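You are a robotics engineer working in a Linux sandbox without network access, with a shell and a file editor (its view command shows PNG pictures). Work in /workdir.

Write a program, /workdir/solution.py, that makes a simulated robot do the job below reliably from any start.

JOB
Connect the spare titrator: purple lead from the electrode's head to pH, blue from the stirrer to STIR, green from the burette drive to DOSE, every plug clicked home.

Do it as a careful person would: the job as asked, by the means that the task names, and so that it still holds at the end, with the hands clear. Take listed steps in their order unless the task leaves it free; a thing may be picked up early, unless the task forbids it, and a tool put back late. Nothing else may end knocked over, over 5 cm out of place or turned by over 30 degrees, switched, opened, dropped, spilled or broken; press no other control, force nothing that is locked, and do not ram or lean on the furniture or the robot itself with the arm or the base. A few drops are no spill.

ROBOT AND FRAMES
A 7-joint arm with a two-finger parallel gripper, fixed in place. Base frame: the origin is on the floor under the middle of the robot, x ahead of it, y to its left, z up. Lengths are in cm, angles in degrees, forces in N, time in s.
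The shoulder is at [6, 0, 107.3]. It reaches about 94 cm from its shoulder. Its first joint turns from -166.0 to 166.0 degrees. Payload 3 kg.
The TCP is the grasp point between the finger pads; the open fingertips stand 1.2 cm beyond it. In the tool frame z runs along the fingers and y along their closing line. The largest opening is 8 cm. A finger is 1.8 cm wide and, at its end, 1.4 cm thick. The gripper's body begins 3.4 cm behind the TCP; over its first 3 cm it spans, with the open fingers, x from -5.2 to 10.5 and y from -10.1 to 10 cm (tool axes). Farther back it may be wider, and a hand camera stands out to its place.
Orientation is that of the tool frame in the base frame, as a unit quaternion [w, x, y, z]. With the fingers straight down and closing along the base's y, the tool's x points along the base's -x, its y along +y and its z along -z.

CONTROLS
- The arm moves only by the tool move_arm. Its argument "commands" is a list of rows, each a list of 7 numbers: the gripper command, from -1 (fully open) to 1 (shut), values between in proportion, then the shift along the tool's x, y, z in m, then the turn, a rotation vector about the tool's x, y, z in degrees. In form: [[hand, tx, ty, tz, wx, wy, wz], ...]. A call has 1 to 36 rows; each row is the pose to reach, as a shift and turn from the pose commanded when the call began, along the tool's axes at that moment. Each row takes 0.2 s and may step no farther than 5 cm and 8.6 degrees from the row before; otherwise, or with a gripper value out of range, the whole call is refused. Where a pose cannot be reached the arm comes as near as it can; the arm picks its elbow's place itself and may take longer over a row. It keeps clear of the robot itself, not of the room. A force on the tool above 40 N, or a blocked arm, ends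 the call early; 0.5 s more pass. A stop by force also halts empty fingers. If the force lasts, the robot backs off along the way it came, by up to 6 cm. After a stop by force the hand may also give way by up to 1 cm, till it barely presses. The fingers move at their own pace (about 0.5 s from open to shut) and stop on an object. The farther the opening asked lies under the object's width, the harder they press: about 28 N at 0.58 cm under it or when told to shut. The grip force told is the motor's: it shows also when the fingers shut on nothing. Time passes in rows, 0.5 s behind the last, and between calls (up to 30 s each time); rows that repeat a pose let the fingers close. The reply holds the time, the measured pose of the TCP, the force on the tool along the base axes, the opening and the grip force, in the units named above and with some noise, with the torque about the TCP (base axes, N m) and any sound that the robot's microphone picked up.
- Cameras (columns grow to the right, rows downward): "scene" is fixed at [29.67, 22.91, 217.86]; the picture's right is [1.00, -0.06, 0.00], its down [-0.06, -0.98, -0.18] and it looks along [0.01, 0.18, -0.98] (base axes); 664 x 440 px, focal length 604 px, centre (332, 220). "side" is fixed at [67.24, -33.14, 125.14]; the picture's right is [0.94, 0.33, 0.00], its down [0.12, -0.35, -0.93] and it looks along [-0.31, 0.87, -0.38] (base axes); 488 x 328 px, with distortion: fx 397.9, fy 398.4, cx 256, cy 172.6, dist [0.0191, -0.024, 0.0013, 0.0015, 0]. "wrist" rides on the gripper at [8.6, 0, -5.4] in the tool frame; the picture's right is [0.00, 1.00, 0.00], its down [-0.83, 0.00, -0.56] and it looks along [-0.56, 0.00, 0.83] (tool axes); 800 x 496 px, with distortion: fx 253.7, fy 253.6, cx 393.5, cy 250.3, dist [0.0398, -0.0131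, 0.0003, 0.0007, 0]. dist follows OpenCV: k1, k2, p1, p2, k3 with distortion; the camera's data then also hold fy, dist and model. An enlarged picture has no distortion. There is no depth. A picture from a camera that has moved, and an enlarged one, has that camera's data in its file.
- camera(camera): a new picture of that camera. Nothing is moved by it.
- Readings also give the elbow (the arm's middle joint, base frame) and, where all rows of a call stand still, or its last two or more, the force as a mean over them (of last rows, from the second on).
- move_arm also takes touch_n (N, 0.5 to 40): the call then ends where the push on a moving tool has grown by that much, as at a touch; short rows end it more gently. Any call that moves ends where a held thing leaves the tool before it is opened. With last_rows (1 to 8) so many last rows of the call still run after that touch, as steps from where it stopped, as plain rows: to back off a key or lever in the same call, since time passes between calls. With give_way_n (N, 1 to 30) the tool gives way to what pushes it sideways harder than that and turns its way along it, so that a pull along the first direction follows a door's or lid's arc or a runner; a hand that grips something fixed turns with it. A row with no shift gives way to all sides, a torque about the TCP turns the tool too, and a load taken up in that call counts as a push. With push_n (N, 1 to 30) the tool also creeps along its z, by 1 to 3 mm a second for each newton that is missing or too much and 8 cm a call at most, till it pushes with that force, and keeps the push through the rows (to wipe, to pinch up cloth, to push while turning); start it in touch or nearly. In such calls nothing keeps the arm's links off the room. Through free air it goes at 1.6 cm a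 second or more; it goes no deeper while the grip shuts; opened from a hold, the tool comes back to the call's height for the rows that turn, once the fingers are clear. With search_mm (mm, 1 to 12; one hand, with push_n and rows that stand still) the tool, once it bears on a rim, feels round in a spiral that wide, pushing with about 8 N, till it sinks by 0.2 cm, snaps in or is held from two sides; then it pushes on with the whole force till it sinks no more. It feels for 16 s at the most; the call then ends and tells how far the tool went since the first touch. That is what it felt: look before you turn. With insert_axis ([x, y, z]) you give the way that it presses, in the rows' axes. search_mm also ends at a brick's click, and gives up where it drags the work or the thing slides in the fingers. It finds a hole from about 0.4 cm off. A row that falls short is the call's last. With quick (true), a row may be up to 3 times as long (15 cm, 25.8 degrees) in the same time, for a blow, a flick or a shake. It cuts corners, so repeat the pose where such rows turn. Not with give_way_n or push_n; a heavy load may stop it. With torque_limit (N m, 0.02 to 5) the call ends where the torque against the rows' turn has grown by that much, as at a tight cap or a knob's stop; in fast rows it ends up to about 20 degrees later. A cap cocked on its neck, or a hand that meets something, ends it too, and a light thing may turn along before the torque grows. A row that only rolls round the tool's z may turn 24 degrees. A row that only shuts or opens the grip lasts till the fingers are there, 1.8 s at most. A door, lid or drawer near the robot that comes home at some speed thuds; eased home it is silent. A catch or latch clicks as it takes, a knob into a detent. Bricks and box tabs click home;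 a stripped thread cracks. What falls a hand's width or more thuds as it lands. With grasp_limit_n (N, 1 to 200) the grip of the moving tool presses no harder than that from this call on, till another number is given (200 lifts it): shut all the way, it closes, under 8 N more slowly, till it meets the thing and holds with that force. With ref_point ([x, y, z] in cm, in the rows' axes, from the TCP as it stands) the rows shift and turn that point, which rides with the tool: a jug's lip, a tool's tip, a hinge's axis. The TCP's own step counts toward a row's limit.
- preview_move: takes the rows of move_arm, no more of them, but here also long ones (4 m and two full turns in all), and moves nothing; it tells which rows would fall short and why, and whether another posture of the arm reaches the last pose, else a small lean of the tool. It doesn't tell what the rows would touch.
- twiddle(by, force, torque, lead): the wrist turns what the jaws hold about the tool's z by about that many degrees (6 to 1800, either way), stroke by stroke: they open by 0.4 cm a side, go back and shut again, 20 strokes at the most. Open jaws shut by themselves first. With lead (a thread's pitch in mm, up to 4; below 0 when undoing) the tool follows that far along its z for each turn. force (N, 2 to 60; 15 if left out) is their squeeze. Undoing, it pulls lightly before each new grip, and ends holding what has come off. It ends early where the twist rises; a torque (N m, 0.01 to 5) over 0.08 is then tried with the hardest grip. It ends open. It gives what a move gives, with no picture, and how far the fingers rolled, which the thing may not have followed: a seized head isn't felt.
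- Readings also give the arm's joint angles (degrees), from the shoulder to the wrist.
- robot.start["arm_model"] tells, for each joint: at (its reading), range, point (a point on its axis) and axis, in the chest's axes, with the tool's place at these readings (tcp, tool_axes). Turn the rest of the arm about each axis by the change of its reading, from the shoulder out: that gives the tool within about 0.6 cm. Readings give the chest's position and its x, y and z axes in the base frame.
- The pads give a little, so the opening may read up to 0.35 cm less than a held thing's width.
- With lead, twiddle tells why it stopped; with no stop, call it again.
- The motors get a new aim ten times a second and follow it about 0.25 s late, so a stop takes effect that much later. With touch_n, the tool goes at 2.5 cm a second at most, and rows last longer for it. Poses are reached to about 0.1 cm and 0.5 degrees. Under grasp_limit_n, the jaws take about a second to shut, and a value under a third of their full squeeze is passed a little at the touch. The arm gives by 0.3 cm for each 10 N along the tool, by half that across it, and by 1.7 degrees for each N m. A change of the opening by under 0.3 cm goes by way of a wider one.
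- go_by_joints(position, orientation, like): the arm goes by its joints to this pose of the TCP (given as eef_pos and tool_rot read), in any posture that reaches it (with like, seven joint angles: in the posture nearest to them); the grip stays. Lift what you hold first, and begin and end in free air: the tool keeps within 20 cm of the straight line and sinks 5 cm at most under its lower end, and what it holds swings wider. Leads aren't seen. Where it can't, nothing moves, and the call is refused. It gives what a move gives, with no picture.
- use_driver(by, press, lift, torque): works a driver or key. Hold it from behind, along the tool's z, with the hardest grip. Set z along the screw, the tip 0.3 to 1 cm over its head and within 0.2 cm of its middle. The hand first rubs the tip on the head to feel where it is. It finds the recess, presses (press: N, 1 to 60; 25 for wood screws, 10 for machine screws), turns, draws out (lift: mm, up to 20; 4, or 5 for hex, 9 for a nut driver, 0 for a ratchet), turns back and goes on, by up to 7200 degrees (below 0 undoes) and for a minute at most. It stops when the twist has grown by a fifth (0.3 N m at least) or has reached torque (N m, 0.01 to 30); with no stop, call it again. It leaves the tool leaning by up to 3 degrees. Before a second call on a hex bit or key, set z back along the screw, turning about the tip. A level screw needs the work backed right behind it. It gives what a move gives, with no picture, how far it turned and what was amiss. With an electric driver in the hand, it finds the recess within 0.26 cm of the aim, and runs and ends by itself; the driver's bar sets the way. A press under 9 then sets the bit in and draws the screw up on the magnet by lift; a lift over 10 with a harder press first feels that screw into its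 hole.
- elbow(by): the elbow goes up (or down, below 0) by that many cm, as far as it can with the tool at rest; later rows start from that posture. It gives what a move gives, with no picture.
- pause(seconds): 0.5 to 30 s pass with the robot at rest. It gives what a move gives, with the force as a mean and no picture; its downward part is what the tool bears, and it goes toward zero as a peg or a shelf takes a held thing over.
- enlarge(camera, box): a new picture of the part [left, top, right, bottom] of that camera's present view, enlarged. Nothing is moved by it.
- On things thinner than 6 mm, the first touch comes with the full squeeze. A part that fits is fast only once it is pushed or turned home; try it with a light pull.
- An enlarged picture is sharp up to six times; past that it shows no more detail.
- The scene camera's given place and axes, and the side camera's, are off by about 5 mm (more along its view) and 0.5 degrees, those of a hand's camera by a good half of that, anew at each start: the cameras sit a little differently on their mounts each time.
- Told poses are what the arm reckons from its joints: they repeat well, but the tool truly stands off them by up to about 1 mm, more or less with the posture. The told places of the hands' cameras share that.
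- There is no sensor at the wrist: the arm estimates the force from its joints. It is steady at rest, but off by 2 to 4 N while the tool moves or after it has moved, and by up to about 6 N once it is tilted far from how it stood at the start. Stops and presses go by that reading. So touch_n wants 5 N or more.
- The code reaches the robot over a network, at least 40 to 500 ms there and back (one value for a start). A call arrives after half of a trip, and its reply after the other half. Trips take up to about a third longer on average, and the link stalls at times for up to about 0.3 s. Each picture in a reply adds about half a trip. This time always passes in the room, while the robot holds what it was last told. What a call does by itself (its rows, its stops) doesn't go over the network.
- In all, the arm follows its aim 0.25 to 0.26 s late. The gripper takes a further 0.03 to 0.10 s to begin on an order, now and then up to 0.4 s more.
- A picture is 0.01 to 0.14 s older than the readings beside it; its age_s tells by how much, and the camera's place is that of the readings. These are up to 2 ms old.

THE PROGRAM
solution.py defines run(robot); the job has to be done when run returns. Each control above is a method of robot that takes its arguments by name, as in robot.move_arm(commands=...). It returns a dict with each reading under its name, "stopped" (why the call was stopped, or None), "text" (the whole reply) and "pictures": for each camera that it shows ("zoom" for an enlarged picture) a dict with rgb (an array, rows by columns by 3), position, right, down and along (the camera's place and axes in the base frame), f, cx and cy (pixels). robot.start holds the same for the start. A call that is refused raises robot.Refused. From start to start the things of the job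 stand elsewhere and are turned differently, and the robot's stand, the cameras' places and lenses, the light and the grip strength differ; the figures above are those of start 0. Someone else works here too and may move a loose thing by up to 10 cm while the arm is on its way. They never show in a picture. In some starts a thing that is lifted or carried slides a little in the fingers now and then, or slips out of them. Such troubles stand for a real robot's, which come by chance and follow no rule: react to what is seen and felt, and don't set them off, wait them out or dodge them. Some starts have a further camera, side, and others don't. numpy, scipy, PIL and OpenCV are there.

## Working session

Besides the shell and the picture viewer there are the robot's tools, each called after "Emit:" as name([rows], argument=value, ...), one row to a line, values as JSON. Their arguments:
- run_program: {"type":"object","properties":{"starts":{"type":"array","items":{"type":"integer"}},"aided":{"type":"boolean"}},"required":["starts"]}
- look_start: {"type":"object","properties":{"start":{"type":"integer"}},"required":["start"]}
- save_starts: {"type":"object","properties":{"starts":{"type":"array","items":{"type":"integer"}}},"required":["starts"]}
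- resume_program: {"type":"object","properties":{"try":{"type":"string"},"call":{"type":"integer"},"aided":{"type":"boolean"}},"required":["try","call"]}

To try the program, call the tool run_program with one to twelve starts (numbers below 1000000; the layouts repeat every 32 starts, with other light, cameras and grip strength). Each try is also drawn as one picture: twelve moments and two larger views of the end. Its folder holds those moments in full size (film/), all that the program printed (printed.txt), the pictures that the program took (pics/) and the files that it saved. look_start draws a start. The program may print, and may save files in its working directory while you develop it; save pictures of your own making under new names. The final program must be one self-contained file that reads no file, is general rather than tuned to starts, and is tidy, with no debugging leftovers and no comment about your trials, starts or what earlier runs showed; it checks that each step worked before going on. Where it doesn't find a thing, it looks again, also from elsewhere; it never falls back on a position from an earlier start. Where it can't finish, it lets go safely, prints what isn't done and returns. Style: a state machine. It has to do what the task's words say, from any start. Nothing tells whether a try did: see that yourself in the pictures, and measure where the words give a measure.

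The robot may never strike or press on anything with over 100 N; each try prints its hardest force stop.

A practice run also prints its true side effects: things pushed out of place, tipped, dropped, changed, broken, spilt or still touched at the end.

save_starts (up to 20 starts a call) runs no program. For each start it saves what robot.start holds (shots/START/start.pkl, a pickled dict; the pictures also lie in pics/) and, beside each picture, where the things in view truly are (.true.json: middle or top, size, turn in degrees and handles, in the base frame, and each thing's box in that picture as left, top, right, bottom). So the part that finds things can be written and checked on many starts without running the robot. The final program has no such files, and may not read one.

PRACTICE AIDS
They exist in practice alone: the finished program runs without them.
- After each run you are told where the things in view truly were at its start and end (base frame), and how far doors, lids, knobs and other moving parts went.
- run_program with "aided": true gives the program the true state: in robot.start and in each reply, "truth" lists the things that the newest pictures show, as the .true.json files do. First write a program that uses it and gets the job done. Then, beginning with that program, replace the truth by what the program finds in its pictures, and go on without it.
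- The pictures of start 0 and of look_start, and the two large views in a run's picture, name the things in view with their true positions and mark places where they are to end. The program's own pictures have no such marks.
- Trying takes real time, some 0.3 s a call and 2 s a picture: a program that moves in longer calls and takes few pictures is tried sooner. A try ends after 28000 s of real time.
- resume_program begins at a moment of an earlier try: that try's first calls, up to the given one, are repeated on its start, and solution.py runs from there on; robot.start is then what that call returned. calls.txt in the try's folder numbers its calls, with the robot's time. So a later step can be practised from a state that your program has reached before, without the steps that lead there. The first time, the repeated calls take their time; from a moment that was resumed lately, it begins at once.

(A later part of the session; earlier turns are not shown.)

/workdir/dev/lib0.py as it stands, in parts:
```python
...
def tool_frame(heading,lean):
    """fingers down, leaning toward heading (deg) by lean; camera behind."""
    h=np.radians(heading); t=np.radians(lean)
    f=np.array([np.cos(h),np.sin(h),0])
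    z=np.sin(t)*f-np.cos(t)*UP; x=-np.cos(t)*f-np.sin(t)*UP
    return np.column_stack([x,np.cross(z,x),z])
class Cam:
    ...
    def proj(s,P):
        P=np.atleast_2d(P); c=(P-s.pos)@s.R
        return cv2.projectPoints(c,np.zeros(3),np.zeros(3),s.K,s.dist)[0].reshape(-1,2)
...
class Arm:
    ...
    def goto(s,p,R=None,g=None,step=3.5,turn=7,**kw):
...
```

View /workdir/view/a.png

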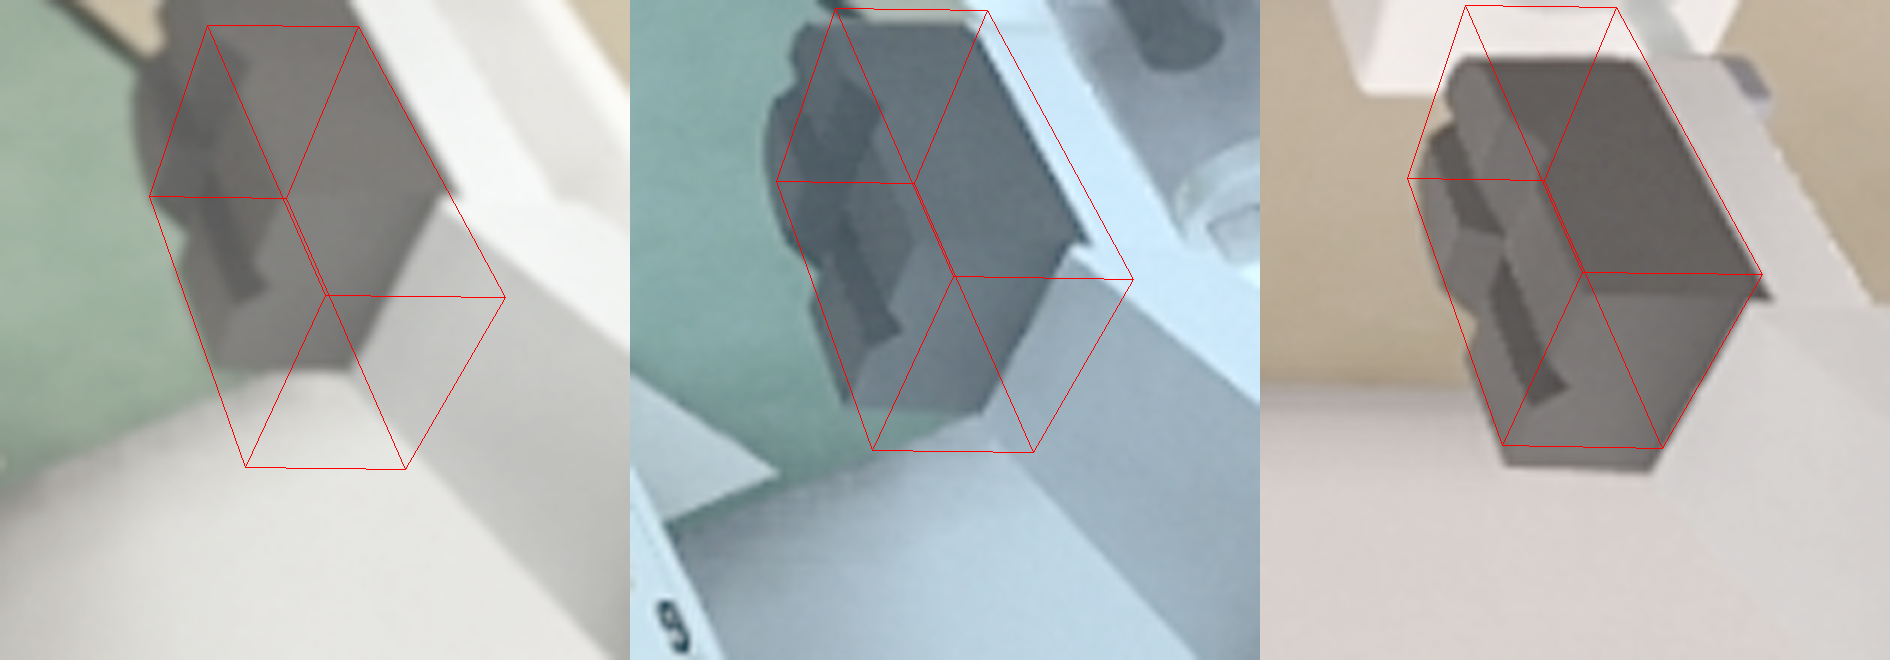

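```bash
cd /workdir; mkdir -p src; cat > src/10_base.py <<'E'
"""Connects the titrator's three leads, working from the hand camera alone.

Lengths are in cm, angles in degrees, forces in N.
"""
import itertools
from functools import cached_property

import cv2
import numpy as np
from scipy.optimize import least_squares
from scipy.spatial.transform import Rotation

UP = np.array([0.0, 0.0, 1.0])
HUES = {"purple": (265, 335), "blue": (195, 240), "green": (95, 160)}


# ---------------------------------------------------------------- geometry

def unit(vector):
    return np.asarray(vector, float) / np.linalg.norm(vector)


def wrap(angle):
    return (angle + 180.0) % 360.0 - 180.0


def rotation(vector):
    return Rotation.from_rotvec(vector, degrees=True).as_matrix()


def rotation_vector(matrix):
    return Rotation.from_matrix(matrix).as_rotvec(degrees=True)


def level_axes(heading, dip=0.0, roll=0.0):
    """Axes with x along a heading (dipping by dip), y to its left and z on top."""
    return Rotation.from_euler("ZYX", [heading, dip, roll], degrees=True).as_matrix()


def hand_axes(lean):
    """The tool's axes in those of a held plug: camera behind, hand leaning back by lean."""
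    return rotation([0, 180 - lean, 0])


class Pose:
    """A place and three axes (the columns of R)."""

    def __init__(self, p, R=None):
        self.p = np.array(p, float)
        self.R = np.eye(3) if R is None else np.array(R, float)

    def __call__(self, points):
        return np.asarray(points, float) @ self.R.T + self.p

    def __mul__(self, other):
        return Pose(self(other.p), self.R @ other.R)

    def inverse(self):
        return Pose(-self.p @ self.R, self.R.T)

    def local(self, points):
        return (np.asarray(points, float) - self.p) @ self.R

    def shifted(self, vector):
        return Pose(self.p + vector, self.R)

    def nudged(self, step):
        """Shifted by step[:3] and turned by step[3:], both in its own axes."""
        return self * Pose(step[:3], rotation(step[3:]))

    @property
    def heading(self):
        return float(np.degrees(np.arctan2(self.R[1, 0], self.R[0, 0])))


E
cat > src/20_view.py <<'E'
# ---------------------------------------------------------------- pictures

class Optics:
    """What is learnt about the hand camera: its true seat on the mount and its colour cast."""

    def __init__(self):
        self.seat = np.zeros(6)
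        self.gain = np.ones(3, np.float32)


class View:
    """A picture of the hand camera, with the pose and opening of the hand that took it."""

    def __init__(self, picture, tool, opening, optics):
        self.raw, self.tool, self.opening, self.optics = picture["rgb"], tool, opening, optics
        axes = np.column_stack([picture["right"], picture["down"], picture["along"]])
        self.told = Pose(picture["position"], axes)
        self.focal = np.array([picture["f"], picture.get("fy", picture["f"])], float)
        self.centre = np.array([picture["cx"], picture["cy"]], float) - 0.5
        self.dist = np.array(picture.get("dist", np.zeros(5)), float)
        self.size = np.array(self.raw.shape[1::-1])

    @property
    def camera(self):
        return self.told.nudged(self.optics.seat)

    def project(self, points):
        """Pixels of base frame points; those behind the camera land far outside."""
        q = self.camera.local(points)
        x, y = (np.clip(q[..., i] / np.maximum(q[..., 2], 1e-3), -2.2, 2.2) for i in (0, 1))
        k1, k2, p1, p2, k3 = self.dist
        r2 = x * x + y * y
        s = np.minimum(r2, 4.0)
        radial = 1 + s * (k1 + s * (k2 + s * k3))
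        bent = np.stack([x * radial + 2 * p1 * x * y + p2 * (r2 + 2 * x * x),
                         y * radial + 2 * p2 * x * y + p1 * (r2 + 2 * y * y)], axis=-1)
        return np.where(q[..., 2:] > 0.1, bent * self.focal + self.centre, -1e4)

    def rays(self, pixels):
        flat = ((np.asarray(pixels, float) - self.centre) / self.focal).reshape(-1, 1, 2)
        flat = cv2.undistortPoints(flat, np.eye(3), self.dist).reshape(-1, 2)
        rays = np.column_stack([flat, np.ones(len(flat))]) @ self.camera.R.T
        return rays / np.linalg.norm(rays, axis=1, keepdims=True)

    def on_plane(self, pixels, point, normal=UP):
        rays, eye = self.rays(pixels), self.camera.p
        return eye + rays * (np.dot(point - eye, normal) / (rays @ normal))[:, None]

    def shows(self, pixels, border=2):
        return np.all((pixels >= border) & (pixels <= self.size - 1 - border), axis=-1)

    def scale(self, point):
        """Pixels to the cm at a point."""
        return self.focal[0] / max(self.camera.local(point)[2], 1.0)

    @cached_property
    def rgb(self):
        return cv2.GaussianBlur(self.raw.astype(np.float32), (0, 0), 0.7) * self.optics.gain

    @cached_property
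    def dark(self):
        return -self.rgb.mean(axis=2)

    @cached_property
    def hsv(self):
        return cv2.cvtColor(self.rgb / 255, cv2.COLOR_RGB2HSV)

    def mask(self, colour, saturation=0.3):
        low, high = HUES[colour]
        hue, sat, value = cv2.split(self.hsv)
        return (hue > low) & (hue < high) & (sat > saturation) & (sat * value > 0.05)

    def tint(self, colour):
        """How strongly each pixel leans toward a lead's colour."""
        r, g, b = cv2.split(self.rgb)
        if colour == "purple":
            return np.minimum(r, b) - g
        if colour == "green":
            return g - np.maximum(r, b)
        return np.minimum(b - r, 2 * (g - r) + (b - g))


def sample(image, pixels):
    """The image's values at an array of pixels."""
    grid = np.asarray(pixels, np.float32)
    rows = grid.reshape(len(grid), -1, 2)
    values = cv2.remap(image, rows, None, cv2.INTER_LINEAR, borderMode=cv2.BORDER_REPLICATE)
    return values.reshape(grid.shape[:-1] + image.shape[2:])


class Outline:
    """Points on the edges of a model, each with its edge's direction and a point on the inner side."""

    def __init__(self, points, tangents, inner):
        self.points, self.tangents = np.array(points, float), np.array(tangents, float)
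        self.inner = np.broadcast_to(inner, self.points.shape).astype(float)

    @classmethod
    def of_segments(cls, segments, count):
        """From (start, end, inner point) triples."""
        share = ((np.arange(count) + 0.5) / count)[None, :, None]
        start, end, inner = np.array(segments, float).transpose(1, 0, 2)[:, :, None]
        points = start + share * (end - start)
        spread = lambda a: np.broadcast_to(a, points.shape).reshape(-1, 3)
        return cls(spread(points), spread(end - start), spread(inner))

    @classmethod
    def of_circle(cls, radius, count, x=0.0):
        """A circle round the model's x axis."""
        angle = np.linspace(0, 2 * np.pi, count, endpoint=False)
        rim = np.column_stack([0 * angle, np.cos(angle), np.sin(angle)])
        return cls(radius * rim + [x, 0, 0], np.cross([1, 0, 0], rim), [x, 0, 0])

    def only(self, keep):
        return Outline(self.points[keep], self.tangents[keep], self.inner[keep])

    def drawn(self, view, pose):
        """The points' pixels and the outward normals there."""
        pixels = view.project(pose(self.points))
        along = view.project(pose(self.points + 0.01 * self.tangents)) - pixels
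        normals = along[:, ::-1] * [1, -1] / (np.linalg.norm(along, axis=1, keepdims=True) + 1e-9)
        outward = np.sum(normals * (pixels - view.project(pose(self.inner))), axis=1)
        return pixels, normals * np.where(outward < 0, -1, 1)[:, None]


class Match:
    """The steps down in a score image that lie within reach (pixels) of a model's outline."""

    def __init__(self, view, score, outline, pose, reach, least):
        pixels, normals = outline.drawn(view, pose)
        steps = np.arange(-reach - 1.5, reach + 1.51, 0.5)
        profile = sample(score, pixels[:, None] + steps[None, :, None] * normals[:, None])
        drop, steps = profile[:, :-4] - profile[:, 4:], steps[2:-2]
        best = 1 + np.argmax((drop * (1 - 0.4 * (steps / (reach + 1)) ** 2))[:, 1:-1], axis=1)
        before, peak, after = (drop[np.arange(len(best)), best + i] for i in (-1, 0, 1))
        offset = steps[best] + np.clip(0.25 * (after - before) / (2 * peak - before - after + 1e-6), -0.5, 0.5)
        keep = (peak > least) & (peak >= np.maximum(before, after)) & view.shows(pixels)
        self.view, self.tried = view, len(pixels)
        self.points, self.normals = outline.points[keep], normals[keep]
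        self.found = (pixels + offset[:, None] * normals)[keep]

    def misses(self, pose):
        return np.sum((self.view.project(pose(self.points)) - self.found) * self.normals, axis=1)

    def agreement(self, pose, within):
        """The share of the outline that lies on an edge of the picture."""
        return np.sum(np.abs(self.misses(pose)) < within) / max(self.tried, 1)


def solve(misses, start, prior):
    """Least squares that let stray edges go but keep to the prior (a function of the unknowns)."""
    def residuals(x):
        m = misses(x)
        return np.concatenate([np.sign(m) * np.sqrt(np.log1p(m * m)), prior(x)])
    return least_squares(residuals, start, x_scale="jac", max_nfev=25).x


E
cat > src/30_pads.py <<'E'
# ---------------------------------------------------------------- the hand camera's seat

PAD_HALF_WIDTH, PAD_THICKNESS, PAD_TOP, PAD_TIP = 0.9, 0.95, -0.6, 1.2
SEAT_SPREAD = np.array([0.35, 0.35, 0.35, 0.35, 0.35, 0.35])


def pad_outline(opening):
    """The edges of both finger pads that the hand camera sees against something lighter."""
    w, segments = PAD_HALF_WIDTH, []
    for side in (-1, 1):
        near, far = side * opening / 2, side * (opening / 2 + PAD_THICKNESS)
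        a, b = near + side * 0.2, far - side * 0.15
        middle = [0, (near + far) / 2, 0.3]
        segments += [([w, a, PAD_TIP], [w, b, PAD_TIP], middle),
                     ([-w, a, PAD_TOP], [-w, b, PAD_TOP], middle),
                     ([w, far, -0.4], [w, far, 0.9], middle),
                     ([-0.7, far, PAD_TOP], [0.7, far, PAD_TOP], middle),
                     ([-w, near, -0.5], [-w, near, -0.05], middle)]
    return Outline.of_segments(segments, 8)


def match_pads(view, reach):
    return Match(view, view.dark, pad_outline(view.opening), view.tool, reach, 12)


def learn_optics(view):
    """Finds the camera's shift from the open pads and its colour cast from the white fingers."""
    optics = view.optics
    optics.seat = np.zeros(6)
    outline = pad_outline(view.opening)
    _, normals = outline.drawn(view, view.tool)
    shade = cv2.GaussianBlur(np.log(view.raw.mean(axis=2, dtype=np.float32) + 10), (0, 0), 1.2)
    shifts = np.array(list(itertools.product(np.arange(-1.2, 1.21, 0.08), repeat=3)))
    pixels = view.project(view.tool(outline.points)[None] - (shifts @ view.told.R.T)[:, None])
    contrast = sample(shade, pixels + 2.5 * normals) - sample(shade, pixels - 2.5 * normals)
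    optics.seat[:3] = shifts[np.argmax(np.clip(contrast, -0.5, 0.5).sum(axis=1))]

    fingers = [[0.0, side * (view.opening / 2 + y), z] for side in (-1, 1)
               for y, z in ((1.2, -0.85), (1.45, -1.3), (1.7, -1.7))]
    white = np.median(sample(cv2.blur(view.raw, (5, 5)), view.project(view.tool(fingers))), axis=0)
    optics.gain = (white.mean() / white).astype(np.float32)

    for reach in (3, 1.5):
        match = match_pads(view, reach)

        def misses(seat):
            optics.seat = seat
            return match.misses(view.tool) / 0.4
        optics.seat = solve(misses, optics.seat, lambda seat: seat / SEAT_SPREAD)
    return match.agreement(view.tool, 1.0) > 0.5


E
cat > dev/t_pads.py <<'E'
import glob,pickle
exec(''.join(open(f).read() for f in sorted(glob.glob('src/[1-3]*.py'))))
def q2R(q): return Rotation.from_quat([q[1],q[2],q[3],q[0]]).as_matrix()
A=[];M=[]
for s in range(32):
    d=pickle.load(open(f'shots/{s}/start.pkl','rb')); o=Optics()
    v=View(d['pictures']['wrist'],Pose(d['eef_pos'],q2R(d['tool_rot'])),d['grip_width'],o)
    ok=learn_optics(v); m=match_pads(v,2); A.append(o.seat)
    out=pad_outline(8); mm=np.full(80,np.nan); 
    for pt,r in zip(m.points,m.misses(v.tool)): mm[np.argmin(np.linalg.norm(out.points-pt,axis=1))]=r
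    M.append(mm)
    print(s,ok,np.round(o.seat,2),np.round(o.gain,2),round(m.agreement(v.tool,1),2),np.round(np.median(abs(m.misses(v.tool))),2))
print(np.mean(A,0),np.std(A,0)); print(np.round(np.nanmedian(M,0).reshape(10,8),1))
E
time python3 dev/t_pads.py
```

```text
0 True [ 0.4  -0.23  0.03  0.16  0.15  0.14] [0.94 1.   1.07] 0.57 0.11
1 False [ 0.43 -0.04  0.53  0.19  0.23  0.12] [1.02 0.99 0.99] 0.46 0.37
2 True [-0.11 -0.07 -0.27  0.2  -0.03  0.3 ] [1.02 1.01 0.98] 0.54 0.23
3 False [ 0.14  0.55 -0.12  0.22 -0.01 -0.3 ] [1.   0.99 1.01] 0.5 0.51
4 False [-0.17  0.06 -0.4   0.06  0.05  0.15] [1.01 1.   0.99] 0.5 0.17
5 True [ 0.15  0.03 -0.13  0.33 -0.04 -0.16] [1.01 1.   0.99] 0.56 0.32
6 True [ 0.04  0.01 -0.24 -0.06 -0.05 -0.05] [0.97 1.   1.02] 0.52 0.16
7 False [ 0.13  0.   -0.13  0.29  0.27  0.47] [1.05 0.99 0.96] 0.5 0.32
8 False [-0.11  0.24  0.29  0.15  0.16  0.33] [1.01 0.99 1.  ] 0.51 0.18
9 True [-0.24  0.04 -1.   -0.02  0.14  0.35] [0.99 1.   1.01] 0.55 0.24
10 False [-0.3   0.   -0.12  0.16  0.13  0.16] [0.98 1.   1.02] 0.48 0.38
11 False [ 0.07 -0.23 -0.42  0.2  -0.08  0.  ] [0.99 0.98 1.03] 0.49 0.15
12 False [ 0.06  0.14 -0.26  0.32  0.06  0.06] [1.21 0.98 0.87] 0.54 0.34
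13 False [-0.17  0.18  0.23  0.28 -0.01  0.1 ] [0.96 1.01 1.04] 0.46 0.19
14 True [ 0.11  0.06  0.24  0.25 -0.15 -0.29] [0.97 1.01 1.02] 0.55 0.17
15 False [-0.17 -0.15 -0.23  0.14  0.16  0.43] [1. 1. 1.] 0.5 0.17
16 True [0.09 0.22 0.14 0.23 0.26 0.34] [0.97 1.   1.03] 0.55 0.2
17 False [-0.01 -0.08 -0.04  0.14  0.04  0.06] [1.02 0.99 0.99] 0.54 0.23
18 False [-0.02 -0.09 -0.03  0.33  0.02  0.08] [1.01 1.   1.  ] 0.54 0.34
19 False [ 0.04  0.16 -0.66  0.03  0.18  0.33] [1.   0.99 1.  ] 0.52 0.17
20 True [-0.18  0.27 -0.17  0.24  0.11  0.38] [1.03 0.99 0.98] 0.56 0.37
21 False [ 0.    0.33 -0.26  0.19 -0.04 -0.1 ] [0.97 1.   1.04] 0.54 0.2
22 True [ 0.1  -0.21 -0.06  0.41 -0.13 -0.15] [1.   1.01 0.99] 0.57 0.31
23 True [ 0.15  0.08 -0.36  0.24 -0.18 -0.27] [1.01 0.98 1.01] 0.55 0.36
24 False [ 0.07  0.03  0.12  0.23 -0.25 -0.51] [1.05 0.99 0.96] 0.39 0.28
25 True [-0.43  0.   -0.31  0.21 -0.15 -0.03] [1.02 0.99 1.  ] 0.55 0.24
26 True [-0.27  0.08  0.08  0.16  0.14  0.45] [0.99 1.   1.01] 0.57 0.52
27 False [ 0.1   0.27 -0.08  0.03  0.06 -0.11] [1.01 0.99 1.  ] 0.56 0.36
28 False [ 0.14  0.16 -0.18  0.2  -0.02 -0.08] [0.99 1.01 1.  ] 0.48 0.13
29 False [-0.07  0.39  0.05  0.13 -0.12 -0.27] [1.02 0.98 1.  ] 0.55 0.2
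30 True [-0.04  0.31 -0.27  0.05 -0.08 -0.07] [1.03 1.   0.97] 0.54 0.31
31 True [ 0.04 -0.32 -0.55  0.12  0.01 -0.16] [1.02 0.98 1.  ] 0.52 0.19
[-0.00029431  0.06859115 -0.14338302  0.18110232  0.02607266  0.05267804] [0.18157855 0.1926483  0.29009019 0.10334917 0.13078079 0.25051101]
[[-1.9 -1.7  2.   1.2 -0.6 -0.2  0.3  1.3]
 [ 0.   0.   0.  -0.  -0.1 -0.1 -0.2 -0.3]
 [ 0.1  0.   0.   0.   0.   0.   0.1  0.6]
 [ 0.2  0.1  0.2  0.1  0.2  0.1  0.1  0.1]
 [ 0.7  0.8  0.7  0.7  0.7  0.7  0.6  0.7]
 [ nan  0.7 -0.5 -0.1 -1.2 -0.4 -0.1 -0.6]
 [ 0.1 -0.  -0.  -0.1 -0.1 -0.2 -0.2 -0.4]
 [ 0.   0.   0.1  0.1  0.1  0.1  0.2  0.6]
 [ 0.2  0.1  0.2  0.2  0.1  0.   0.1  0. ]
 [ 0.6  0.6  0.6  0.5  0.6  0.5  0.5  0.5]]/workdir/dev/t_pads.py:13: RuntimeWarning: All-NaN slice encountered
  print(np.mean(A,0),np.std(A,0)); print(np.round(np.nanmedian(M,0).reshape(10,8),1))

real	0m7.656s
user	0m6.302s
sys	0m1.721s
```

```bash
cd /workdir; cat > dev/explore5.py <<'E'
def run(robot):
    a=Arm(robot); shots=[]
    def keep(tag,pic): shots.append((tag,pic,a.p.copy(),a.R.copy(),a.o['grip_width']))
    a.goto([40,17,108],tool_frame(22,-30))
    for g in(-1,0.3):
        a.goto(a.p,g=g); a.goto(a.p)
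        pic=robot.camera(camera='wrist')['pictures']['wrist']; keep('full',pic)
        for side in((-1,1) if g<0 else (0,)):
            u,v=Cam(pic).proj(a.p+a.R@[0,side*4.4,0.3])[0]
            h=80 if side else 100
            keep('zoom',robot.enlarge(camera='wrist',box=[int(u-h),int(v-h*.62),int(u+h),int(v+h*.62)])['pictures']['zoom'])
    pickle.dump(shots,open('shots.pkl','wb'))
E
cat dev/lib0.py dev/explore5.py > solution.py
```

```text
(no output)
```

Emit:
run_program(starts=[3,9,12], aided=true)

```text
start 3: the program ran to its end; ended at 7 s after 10 calls; force stops 0; side effects: none; picture: runs/010_start3/film.png
truly, at the start (base frame, cm): green lead middle [39.7, 43.3, 74.3]; green plug middle [23.0, 58.3, 74.6], turned 48.0 degrees; green plug middle [56.2, 28.1, 74.6], turned -132.0 degrees; blue lead middle [43.6, 52.5, 74.6]; blue plug middle [25.7, 66.5, 74.7], turned -126.0 degrees; blue plug middle [62.6, 40.1, 74.7], turned 58.0 degrees; purple lead middle [50.6, 45.4, 74.5]; purple plug middle [35.0, 64.2, 74.7], turned -136.0 degrees; purple plug middle [67.9, 28.6, 74.7], turned 55.0 degrees
truly, at the end (base frame, cm): green lead middle [39.7, 43.3, 74.3]; green plug middle [23.0, 58.3, 74.6], turned 48.0 degrees; green plug middle [56.2, 28.1, 74.6], turned -132.0 degrees; blue lead middle [43.6, 52.5, 74.6]; blue plug middle [25.7, 66.5, 74.7], turned -126.0 degrees; blue plug middle [62.6, 40.1, 74.7], turned 58.0 degrees; purple lead middle [50.6, 45.4, 74.5]; purple plug middle [35.0, 64.2, 74.7], turned -136.0 degrees; purple plug middle [67.9, 28.6, 74.7], turned 55.0 degrees; white flask middle [69.1, 7.2, 74.9], turned -37.0 degrees

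start 9: the program ran to its end; ended at 9 s after 10 calls; force stops 0; side effects: none; picture: runs/010_start9/film.png
truly, at the start (base frame, cm): green lead middle [43.1, 52.2, 74.3]; green plug middle [26.5, 67.3, 74.6], turned 45.0 degrees; green plug middle [59.9, 37.4, 74.6], turned -133.0 degrees; blue lead middle [46.3, 42.3, 74.3]; blue plug middle [26.8, 54.0, 74.7], turned 54.0 degrees; blue plug middle [65.5, 30.1, 74.7], turned -123.0 degrees; purple lead middle [45.0, 41.8, 74.4]; purple plug middle [30.1, 61.0, 74.7], turned 44.0 degrees; purple plug middle [60.4, 22.9, 74.7], turned -133.0 degrees
truly, at the end (base frame, cm): green lead middle [43.1, 52.2, 74.3]; green plug middle [26.5, 67.3, 74.6], turned 45.0 degrees; green plug middle [59.9, 37.4, 74.6], turned -133.0 degrees; blue lead middle [46.3, 42.3, 74.3]; blue plug middle [26.8, 54.0, 74.7], turned 54.0 degrees; blue plug middle [65.5, 30.1, 74.7], turned -123.0 degrees; purple lead middle [45.0, 41.8, 74.4]; purple plug middle [30.1, 61.0, 74.7], turned 44.0 degrees; purple plug middle [60.4, 22.9, 74.7], turned -133.0 degrees; white flask middle [65.6, 3.6, 74.9], turned -37.0 degrees

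start 12: the program ran to its end; ended at 6 s after 10 calls; force stops 0; side effects: none; picture: runs/010_start12/film.png
truly, at the start (base frame, cm): green lead middle [43.5, 34.4, 74.3]; green plug middle [28.1, 50.7, 74.6], turned 43.0 degrees; green plug middle [58.5, 17.7, 74.6], turned -137.0 degrees; blue lead middle [39.6, 54.6, 74.3]; blue plug middle [20.7, 67.0, 74.7], turned 56.0 degrees; blue plug middle [58.4, 41.8, 74.7], turned -124.0 degrees; purple lead middle [45.8, 40.5, 74.3]; purple plug middle [29.9, 59.1, 74.7], turned 40.0 degrees; purple plug middle [61.3, 21.6, 74.7], turned -140.0 degrees
truly, at the end (base frame, cm): green lead middle [43.5, 34.4, 74.3]; green plug middle [28.1, 50.7, 74.6], turned 43.0 degrees; green plug middle [58.5, 17.7, 74.6], turned -137.0 degrees; blue lead middle [39.6, 54.6, 74.3]; blue plug middle [20.7, 67.0, 74.7], turned 56.0 degrees; blue plug middle [58.4, 41.8, 74.7], turned -124.0 degrees; purple lead middle [45.8, 40.5, 74.3]; purple plug middle [29.9, 59.1, 74.7], turned 40.0 degrees; purple plug middle [61.3, 21.6, 74.7], turned -140.0 degrees; white flask middle [65.6, 3.6, 74.9], turned -37.0 degrees
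```

```bash
cd /workdir; ls runs; cat > dev/t_pads2.py <<'E'
import glob,pickle
exec(''.join(open(f).read() for f in sorted(glob.glob('src/[1-3]*.py'))))
for f in sorted(glob.glob('runs/01[0-2]*/shots.pkl')):
    S=pickle.load(open(f,'rb')); o=Optics()
    V=[View(s[1],Pose(s[2],s[3]),8.0 if s[4]>7.9 else 2.8,o) for s in S]; print([s[4] for s in S])
    PAD_HALF_WIDTH, PAD_THICKNESS, PAD_TOP, PAD_TIP = 0.9, 0.95, -0.6, 1.2
    learn_optics(V[0]); x=np.r_[o.seat,.9,.95,-.6,0,0,0,0]
    for reach in(4,2,1):
        PAD_HALF_WIDTH, PAD_THICKNESS, PAD_TOP=x[6:9]
        ms=[]
        for v in V:
            m=match_pads(v,reach*v.focal[0]/254); out=pad_outline(v.opening)
            m.idx=np.array([np.argmin(np.linalg.norm(out.points-p,axis=1)) for p in m.points]); ms.append(m)
        def misses(x):
            global PAD_HALF_WIDTH, PAD_THICKNESS, PAD_TOP
            o.seat=x[:6]; PAD_HALF_WIDTH, PAD_THICKNESS, PAD_TOP=x[6:9]; r=[]
            for m in ms:
                full=m.view.focal[0]<300
                m.points=pad_outline(m.view.opening).points[m.idx]
                r.append((m.misses(m.view.tool)+x[9 if full else 10]+(m.normals@x[11:13] if full else 0))/(.3 if full else .7))
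            return np.concatenate(r)
        x=solve(misses,x,lambda x:x[:6]/.3); r=misses(x)
    print(np.round(x,3),np.median(abs(r)),len(r))
E
python3 dev/t_pads2.py
```

```text
002_start1
004_start0
005_start0
006_start3
007_start3
008_start0
009_start0
010_start12
010_start3
010_start9
[7.99, 7.99, 7.99, 2.77, 2.77]
[ 0.025  0.091 -0.099 -0.301  0.099  0.08   0.949  0.815 -0.588  0.276
  1.784  0.023  0.176] 0.4474134267718014 197
[7.99, 7.99, 7.99, 2.81, 2.81]
[ 0.181  0.477  0.119 -0.218 -0.118  0.175  0.956  0.808 -0.55  -0.172
  0.301  0.027  0.088] 0.48707668941075816 169
[8.01, 8.01, 8.01, 2.77, 2.77]
[-0.158 -0.201 -0.185 -0.037 -0.037 -0.173  0.959  0.785  0.03  -0.224
 -0.753  0.101 -0.026] 0.32812330266887335 143
```

```bash
cd /workdir; cat > dev/t_pads3.py <<'E'
import glob,pickle
exec(''.join(open(f).read() for f in sorted(glob.glob('src/[1-3]*.py'))))
ims=[]
for f in ['runs/010_start3/shots.pkl']:
    S=pickle.load(open(f,'rb')); o=Optics()
    V=[View(s[1],Pose(s[2],s[3]),8.0 if s[4]>7.9 else 2.8,o) for s in S]
    learn_optics(V[0]); print(o.seat)
    for v in (V[2],V[4]):
        im=(255*(v.raw[:,:,::-1]/255.)**.6).astype(np.uint8).copy()
        for u in v.project(v.tool(pad_outline(v.opening).points)): cv2.circle(im,tuple(np.round(u).astype(int)),1,(0,0,255),-1)
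        ims.append(im[:490])
cv2.imwrite('view/a.png',np.hstack(ims))
E
python3 dev/t_pads3.py
```

```text
[ 0.12454515  0.45423838 -0.10257845  0.09332616  0.09117437  0.0118308 ]
```

View /workdir/view/a.png

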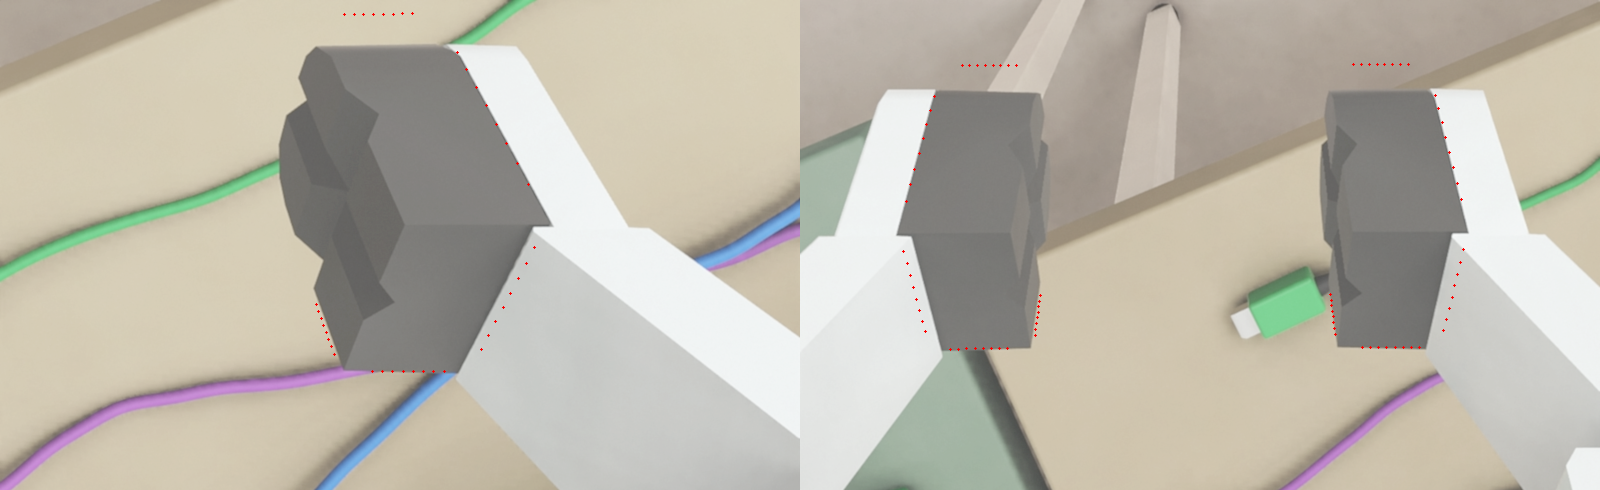

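```bash
cd /workdir; cat > dev/t_pads2.py <<'E'
import glob,pickle
exec(''.join(open(f).read() for f in sorted(glob.glob('src/[1-3]*.py'))))
D=[.9,.95,.87,.03,.95]
def pad_outline(opening):
    w,t1,t2,c,zs=D; segments=[]; T=-0.6
    for side in (-1, 1):
        y=lambda d: side*(opening/2+d)
        middle = [0, y(.45), 0.3]
        segments += [([w, y(.2), zs], [w, y(.8), zs], middle),
                     ([-w, y(.15), T], [-w, y(.75), T], middle),
                     ([w, y(t1), -0.45], [w, y(t1), 0.75], middle),
                     ([-0.75, y(t2), T], [0.75, y(t2), T], middle),
                     ([-w, y(c), -0.5], [-w, y(c), -0.1], middle)]
    return Outline.of_segments(segments, 8)
for f in sorted(glob.glob('runs/01[0-2]*/shots.pkl')):
    S=pickle.load(open(f,'rb')); o=Optics()
    V=[View(s[1],Pose(s[2],s[3]),8.0 if s[4]>7.9 else 2.8,o) for s in S]
    D=[.9,.95,.87,.03,.95]
    learn_optics(V[0]); x=np.r_[o.seat,D,0,0,0,0]
    for reach in(3,2,1):
        ms=[]
        for v in V:
            m=match_pads(v,reach*v.focal[0]/254); out=pad_outline(v.opening)
            m.idx=np.array([np.argmin(np.linalg.norm(out.points-p,axis=1)) for p in m.points]); ms.append(m)
        def misses(x):
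            global D
            o.seat=x[:6]; D=x[6:11]; r=[]
            for m in ms:
                full=m.view.focal[0]<300
                m.points=pad_outline(m.view.opening).points[m.idx]
                r.append((m.misses(m.view.tool)+x[11 if full else 12]+(m.normals@x[13:15] if full else 0))/(.3 if full else .7))
            return np.concatenate(r)
        x=solve(misses,x,lambda x:np.r_[x[:6]/.3,x[11:13]/.1]); r=misses(x)
    print(np.round(x,3),np.median(abs(r)),len(r))
E
python3 dev/t_pads2.py
```

```text
[ 0.021  0.047 -0.116 -0.225  0.125  0.101  0.859  0.922  0.797 -0.027
  0.932 -0.12  -0.048  0.034  0.119] 0.4543725767431136 279
[ 0.154  0.42   0.025 -0.232  0.001  0.096  0.86   0.939  0.81  -0.011
  0.93  -0.194 -0.032 -0.068  0.044] 0.45324411441030654 262
[-0.16   0.023 -0.773 -0.252 -0.033 -0.15   0.859  0.914  0.789 -0.032
  0.923 -0.13  -0.039  0.039  0.143] 0.44781566027179825 292
```

```bash
cd /workdir; python3 - <<'E'
s=open('src/30_pads.py').read()
a=s.index('PAD_HALF_WIDTH, PAD_TH'); b=s.index('def match_pads')
s=s[:a]+'''SEAT_SPREAD = np.array([0.3, 0.3, 0.3, 0.2, 0.2, 0.3])
# Edges of a finger pad that the hand camera sees against something lighter,
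# as tool x, distance from the pad's face, tool z.
PAD_EDGES = np.array([[[0.86, 0.2, 0.93], [0.86, 0.8, 0.93]],
                      [[-0.86, 0.15, -0.6], [-0.86, 0.7, -0.6]],
                      [[0.86, 0.925, -0.45], [0.86, 0.925, 0.75]],
                      [[-0.75, 0.8, -0.6], [0.75, 0.8, -0.6]],
                      [[-0.86, -0.025, -0.5], [-0.86, -0.025, -0.1]]])


def pad_outline(opening):
    segments = [np.vstack([edge, [0, 0.45, 0.3]]) + [0, opening / 2, 0] for edge in PAD_EDGES]
    return Outline.of_segments([s * [1, side, 1] for side in (-1, 1) for s in segments], 8)


'''+s[b:]
open('src/30_pads.py','w').write(s)
E
python3 dev/t_pads.py | awk 'NR%4==0 || NR>32'
```

```text
3 True [ 0.19  0.51  0.03 -0.06 -0.07  0.13] [1.   0.99 1.01] 0.9 0.18
7 True [ 0.15 -0.05  0.03  0.01 -0.01  0.08] [1.05 0.99 0.96] 0.85 0.1
11 True [ 0.09 -0.25 -0.29 -0.06 -0.1   0.08] [0.99 0.98 1.03] 0.92 0.09
15 True [-0.14 -0.14 -0.05 -0.16  0.19  0.43] [0.99 1.   1.  ] 0.89 0.19
19 True [ 0.04  0.13 -0.5  -0.12 -0.01 -0.11] [1.   0.99 1.  ] 0.89 0.18
23 True [ 0.12  0.02 -0.2  -0.13  0.13  0.03] [1.01 0.98 1.  ] 0.98 0.14
27 True [ 0.14  0.25  0.06 -0.1   0.14  0.45] [1.01 0.99 1.  ] 0.84 0.1
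31 True [ 0.04 -0.38 -0.37 -0.09  0.02 -0.13] [1.02 0.98 1.  ] 0.98 0.11
[-0.00176996  0.03528527  0.01702339 -0.08639468  0.02862531  0.04529606] [0.18684197 0.19476352 0.29075063 0.04982858 0.07473111 0.20911908]
[[ 0.4  0.3  0.2  0.2  0.2  0.1  0.   0. ]
 [ 0.4  0.4  0.3  0.2  0.2  0.1  0.1  0. ]
 [ 0.1  0.1  0.1  0.   0.1  0.1  0.1  0.2]
 [-0.2 -0.1 -0.1 -0.1 -0.1 -0.  -0.  -0. ]
 [ 0.2  0.1  0.1  0.1  0.1  0.1  0.1  0. ]
 [ 0.2  0.2  0.2  0.1  0.1  0.1  0.1  0.1]
 [ 0.4  0.4  0.3  0.3  0.3  0.1  0.1  0. ]
 [-0.1 -0.   0.   0.   0.   0.1  0.1  0.1]
 [-0.  -0.1 -0.1 -0.  -0.  -0.1 -0.1 -0.1]
 [ 0.1  0.1  0.   0.   0.   0.   0.   0. ]]
```

```bash
cd /workdir; cat > src/40_sockets.py <<'E'
# ---------------------------------------------------------------- sockets
# A socket's pose has its origin in the mouth and x pointing into the hole.

RING_RADIUS = 1.6
SOCKET_PITCH = 5.0
SOCKET_HEIGHT = 5.0
RING = Outline.of_circle(RING_RADIUS, 48)
# For each device: the colours of the sockets on its face, and how far left of its middle they lie.
FACES = {"titrator": {"purple": SOCKET_PITCH, "blue": 0.0, "green": -SOCKET_PITCH},
         "stirrer": {"blue": 0.0},
         "drive": {"green": 0.0}}


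def discs(view, colour):
    """The middles (pixels) and areas of the elliptic patches of a colour."""
    mask = cv2.morphologyEx(view.mask(colour).astype(np.uint8), cv2.MORPH_OPEN, np.ones((2, 2), np.uint8))
    found = []
    for contour in cv2.findContours(mask, cv2.RETR_EXTERNAL, cv2.CHAIN_APPROX_NONE)[0]:
        area = cv2.contourArea(contour)
        if area < 30 or len(contour) < 12:
            continue
        middle, (a, b), _ = cv2.fitEllipse(contour)
        if min(a, b) > 0.25 * max(a, b) and abs(area / (np.pi * a * b / 4) - 1) < 0.08:
            found.append((np.array(middle) - 0.5, area + len(contour) / 2))
    return found


def ring_misfit(view, socket, area):
    """How far a patch's area is from that of a socket's ring (as a logarithm)."""
    drawn = cv2.contourArea(view.project(socket(RING.points)).astype(np.float32))
    return abs(np.log(area / max(drawn, 1e-3)))


def find_titrator(view):
    """The pose of the titrator's middle socket, from its row of three rings."""
    eye, best, least = view.camera.p, None, 1.0
    for row in itertools.product(*(discs(view, colour) for colour in FACES["titrator"])):
        rays = view.rays([middle for middle, _ in row])
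        if np.any(rays[:, 2] > -0.05):
            continue
        left, middle, right = rays / -rays[:, 2:]
        depth = 2 * SOCKET_PITCH / max(np.linalg.norm(left - right), 1e-6)
        across = left - right
        pose = Pose(eye + depth * middle, level_axes(np.degrees(np.arctan2(-across[0], across[1]))))
        if pose.local(eye)[0] > -5 or np.linalg.norm(pose.p[:2]) > 110:
            continue
        misfit = depth * np.linalg.norm((left + right) / 2 - middle) + max(
            ring_misfit(view, pose * Pose([0, y, 0]), area)
            for y, (_, area) in zip(FACES["titrator"].values(), row))
        if misfit < least:
            best, least = pose, misfit
    return best


def find_device(views, titrator, colour):
    """The pose of the single socket of a device that stands beside the titrator."""
    best, least = None, 0.6
    for view in views:
        for middle, area in discs(view, colour):
            pose = Pose(view.on_plane([middle], titrator.p)[0], titrator.R)
            depth, side, _ = titrator.local(pose.p)
            misfit = ring_misfit(view, pose, area) + 0.03 * abs(depth)
            if abs(depth) < 7 and 13 < abs(side) < 36 and misfit < least:
                best, least = pose, misfit
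    return best


def fit_faces(views, faces):
    """Fits the devices' poses and the camera's seat to the rings and pads in several views.

    Returns the poses, and for each device the number of views in which its rings were well seen.
    """
    optics, names = views[0].optics, list(faces)
    rings = [(name, colour, Pose([0, y, 0])) for name in names for colour, y in FACES[name].items()]
    pads = [match_pads(view, 2) for view in views if view.dist.any()]
    x = np.concatenate([optics.seat] + [[*faces[name].p, faces[name].heading] for name in names])
    start = x.copy()

    def poses(x):
        return {name: Pose(v[:3], level_axes(v[3])) for name, v in zip(names, x[6:].reshape(-1, 4))}

    def misses(x):
        optics.seat, now = x[:6], poses(x)
        return np.concatenate([m.misses(now[name] * ring) / (blur * m.view.scale(now[name].p))
                               for name, ring, m in matches] + [m.misses(m.view.tool) / 0.4 for m in pads])

    for reach, blur in ((1.0, 0.3), (0.5, 0.1), (0.25, 0.04), (0.15, 0.03)):
        optics.seat, now, matches = x[:6], poses(x), []
        for view, (name, colour, ring) in itertools.product(views, rings):
            pixels = max(2.0, reach * view.scale(now[name].p))
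            match = Match(view, view.tint(colour), RING, now[name] * ring, pixels, 3)
            if len(match.points) > 0.5 * match.tried:
                matches.append((name, ring, match))
        x = solve(misses, x, lambda x: np.concatenate([x[:6] / SEAT_SPREAD, (x - start)[6:] / 5]))
    optics.seat, now = x[:6], poses(x)
    seen = {name: {id(m.view) for n, ring, m in matches if n == name
                   and m.agreement(now[name] * ring, 0.12 * m.view.scale(now[name].p)) > 0.6} for name in names}
    return now, {name: len(ids) for name, ids in seen.items()}


E
cat > src/70_arm.py <<'E'
# ---------------------------------------------------------------- the arm

class Arm:
    """Moves the hand through poses and takes pictures with it."""

    def __init__(self, robot):
        self.robot, self.optics, self.asked_opening = robot, Optics(), 8.0
        self.note(robot.start)

    def note(self, reply):
        w, x, y, z = reply["tool_rot"]
        self.tool = Pose(reply["eef_pos"], Rotation.from_quat([x, y, z, w]).as_matrix())
        self.opening, self.force = reply["grip_width"], np.array(reply["ft_force"], float)
        self.reply = reply
        return reply

    def rows(self, poses):
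        """The poses as rows of a call that begins where the hand is."""
        steps = [self.tool.inverse() * pose for pose in poses]
        grip = float(np.clip(1 - self.asked_opening / 4, -1, 1))
        return [[grip, *(step.p / 100).tolist(), *rotation_vector(step.R).tolist()] for step in steps]

    def move(self, *stations, step=4.0, turn=7.5, **options):
        """Goes through the stations in straight lines; returns whether nothing stopped it."""
        path, last = [], self.tool
        for station in stations:
            shift, spin = station.p - last.p, rotation_vector(last.R.T @ station.R)
            count = int(max(1, np.ceil(np.linalg.norm(shift) / step), np.ceil(np.linalg.norm(spin) / turn)))
            path += [Pose(last.p + shift * s, last.R @ rotation(spin * s)) for s in np.arange(1, count + 1) / count]
            last = station
        while path:
            count = 1
            while count < min(36, len(path)) and np.linalg.norm(rotation_vector(self.tool.R.T @ path[count].R)) < 165:
                count += 1
            self.note(self.robot.move_arm(commands=self.rows(path[:count]), **options))
            if self.reply["stopped"] or np.linalg.norm(self.tool.p - path[count - 1].p) > 0.9:
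                return False
            path = path[count:]
        return True

    def set_opening(self, opening):
        self.asked_opening = opening
        self.note(self.robot.move_arm(commands=self.rows([self.tool] * 2)))

    def look(self):
        picture = self.robot.camera(camera="wrist")["pictures"]["wrist"]
        return View(picture, self.tool, self.opening, self.optics)

    def zoom(self, view, points, margin=0.0):
        """An enlarged picture of the part of a view that holds the points, with a margin in cm."""
        pixels = view.project(np.atleast_2d(points))
        middle = (pixels.min(axis=0) + pixels.max(axis=0)) / 2
        half = np.ptp(pixels, axis=0) / 2 + margin * view.scale(np.atleast_2d(points)[0])
        half = view.size * np.clip(np.max(half / view.size), 1 / 12, 0.45)
        middle = np.clip(middle, half + 1, view.size - half - 1)
        box = np.round(np.concatenate([middle - half, middle + half])).astype(int).tolist()
        picture = self.robot.enlarge(camera="wrist", box=box)["pictures"]["zoom"]
        return View(picture, self.tool, self.opening, self.optics)


E
cat > dev/survey1.py <<'E'
import pickle
def hand(frame,side,out,height,lean,heading=0):
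    return frame*Pose([-out,side,height],level_axes(heading)@hand_axes(lean))
def run(robot):
    arm=Arm(robot); log=[]
    def keep(tag,v): log.append((tag,v.raw,v.told.p,v.told.R,v.focal,v.centre,v.dist,v.tool.p,v.tool.R,v.opening)); return v
    arm.move(Pose([0,0,108],level_axes(22))*Pose([40,0,0],hand_axes(0)))
    v0=keep('first',arm.look()); print('optics',learn_optics(v0),arm.optics.seat.round(2))
    t=find_titrator(v0); print(t.p,t.heading)
    bench=t.shifted(-SOCKET_HEIGHT*UP); views=[]
    for tag,pose in (('L',hand(bench,15,10,26,0,10)),('R',hand(bench,-15,10,26,0,-10)),('C',hand(bench,0,12,13,22))):
        arm.move(pose); views.append(keep(tag,arm.look()))
    faces={'titrator':t,'stirrer':find_device(views,t,'blue'),'drive':find_device(views,t,'green')}
    for n in faces: views.append(keep('z'+n,arm.zoom(views[2],faces[n]([[0,y,0] for y in FACES[n].values()]),3.0)))
    faces,seen=fit_faces(views,faces); print(seen,arm.optics.seat.round(2))
    for n,p in faces.items(): print(n,p.p.round(2),round(p.heading,2),faces['titrator'].local(p.p).round(2))
    pickle.dump((log,robot.start.get('truth'),arm.reply.get('truth')),open('log.pkl','wb'))
E
cat src/[1-7]*.py dev/survey1.py > solution.py
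```

```text
(no output)
```

Emit:
run_program(starts=[0,11], aided=true)

```text
start 0: the program ran to its end; ended at 14 s after 11 calls; force stops 0; side effects: none; picture: runs/011_start0/film.png
truly, at the start (base frame, cm): green lead middle [39.6, 42.4, 74.3]; green plug middle [22.2, 56.5, 74.6], turned 50.0 degrees; green plug middle [56.8, 27.9, 74.6], turned -130.0 degrees; blue lead middle [33.4, 53.9, 74.3]; blue plug middle [18.0, 70.3, 74.7], turned 47.0 degrees; blue plug middle [48.7, 37.3, 74.7], turned -137.0 degrees; purple lead middle [35.6, 51.5, 74.4]; purple plug middle [15.6, 65.4, 74.7], turned 46.0 degrees; purple plug middle [55.8, 37.7, 74.7], turned -125.0 degrees; white flask middle [62.0, 7.2, 74.9], turned -37.0 degrees; green case middle [67.4, 13.6, 74.8], turned -51.0 degrees
truly, at the end (base frame, cm): green lead middle [39.6, 42.4, 74.3]; green plug middle [22.2, 56.5, 74.6], turned 50.0 degrees; green plug middle [56.8, 27.9, 74.6], turned -130.0 degrees; blue lead middle [33.4, 53.9, 74.3]; blue plug middle [18.0, 70.3, 74.7], turned 47.0 degrees; blue plug middle [48.7, 37.3, 74.7], turned -137.0 degrees; purple lead middle [35.6, 51.5, 74.4]; purple plug middle [15.6, 65.4, 74.7], turned 46.0 degrees; purple plug middle [55.8, 37.7, 74.7], turned -125.0 degrees; square titrant bottle middle [11.2, 79.8, 78.4], turned -45.0 degrees
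optics True [ 0.45 -0.34  0.15 -0.08  0.05  0.08]
[45.51292381 54.07198672 79.27994141] 44.884374143846884
{'titrator': 0, 'stirrer': 1, 'drive': 1} [ 0.48 -0.27  0.16  0.03 -0.    0.22]
titrator [45.62 54.13 78.75] 44.43 [0. 0. 0.]
stirrer [29.6  70.3  78.85] 40.45 [-0.12 22.76  0.1 ]
drive [61.35 38.01 79.15] 49.87 [ -0.05 -22.52   0.4 ]

start 11: the program ran to its end; ended at 10 s after 11 calls; force stops 0; side effects: none; picture: runs/011_start11/film.png
truly, at the start (base frame, cm): green lead middle [44.3, 1.4, 74.3]; green plug middle [42.8, 23.8, 74.6], turned 3.0 degrees; green plug middle [45.3, -21.1, 74.6], turned -177.0 degrees; blue lead middle [55.0, 12.0, 74.3]; blue plug middle [61.0, 33.8, 74.7], turned -16.0 degrees; blue plug middle [48.5, -9.8, 74.7], turned 164.0 degrees; purple lead middle [55.8, -2.6, 74.3]; purple plug middle [57.3, 21.9, 74.7], turned -3.0 degrees; purple plug middle [53.9, -27.0, 74.7], turned 176.0 degrees; white flask middle [38.9, -43.8, 74.9], turned -82.0 degrees; green case middle [47.3, -43.0, 74.8], turned -96.0 degrees; tin middle [55.8, -43.0, 74.8], turned -75.0 degrees
truly, at the end (base frame, cm): green lead middle [44.3, 1.4, 74.3]; green plug middle [42.8, 23.8, 74.6], turned 3.0 degrees; green plug middle [45.3, -21.1, 74.6], turned -177.0 degrees; blue lead middle [55.0, 12.0, 74.3]; blue plug middle [61.0, 33.8, 74.7], turned -16.0 degrees; blue plug middle [48.5, -9.8, 74.7], turned 164.0 degrees; purple lead middle [55.8, -2.6, 74.3]; purple plug middle [57.3, 21.9, 74.7], turned -3.0 degrees; purple plug middle [53.9, -27.0, 74.7], turned 176.0 degrees; square titrant bottle middle [54.3, 43.5, 78.4], turned -90.0 degrees
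optics True [ 0.12 -0.27 -0.27 -0.14 -0.16  0.09]
[60.38246188  1.26840876 79.13696615] -0.056326913318446276
{'titrator': 0, 'stirrer': 0, 'drive': 0} [ 0.18 -0.26 -0.26 -0.13 -0.44  0.28]
titrator [61.07  1.37 78.08] 0.0 [0. 0. 0.]
stirrer [60.77 23.71 78.9 ] -6.99 [-0.3  22.34  0.82]
drive [ 60.34 -21.78  79.24] 5.0 [ -0.73 -23.16   1.16]
```

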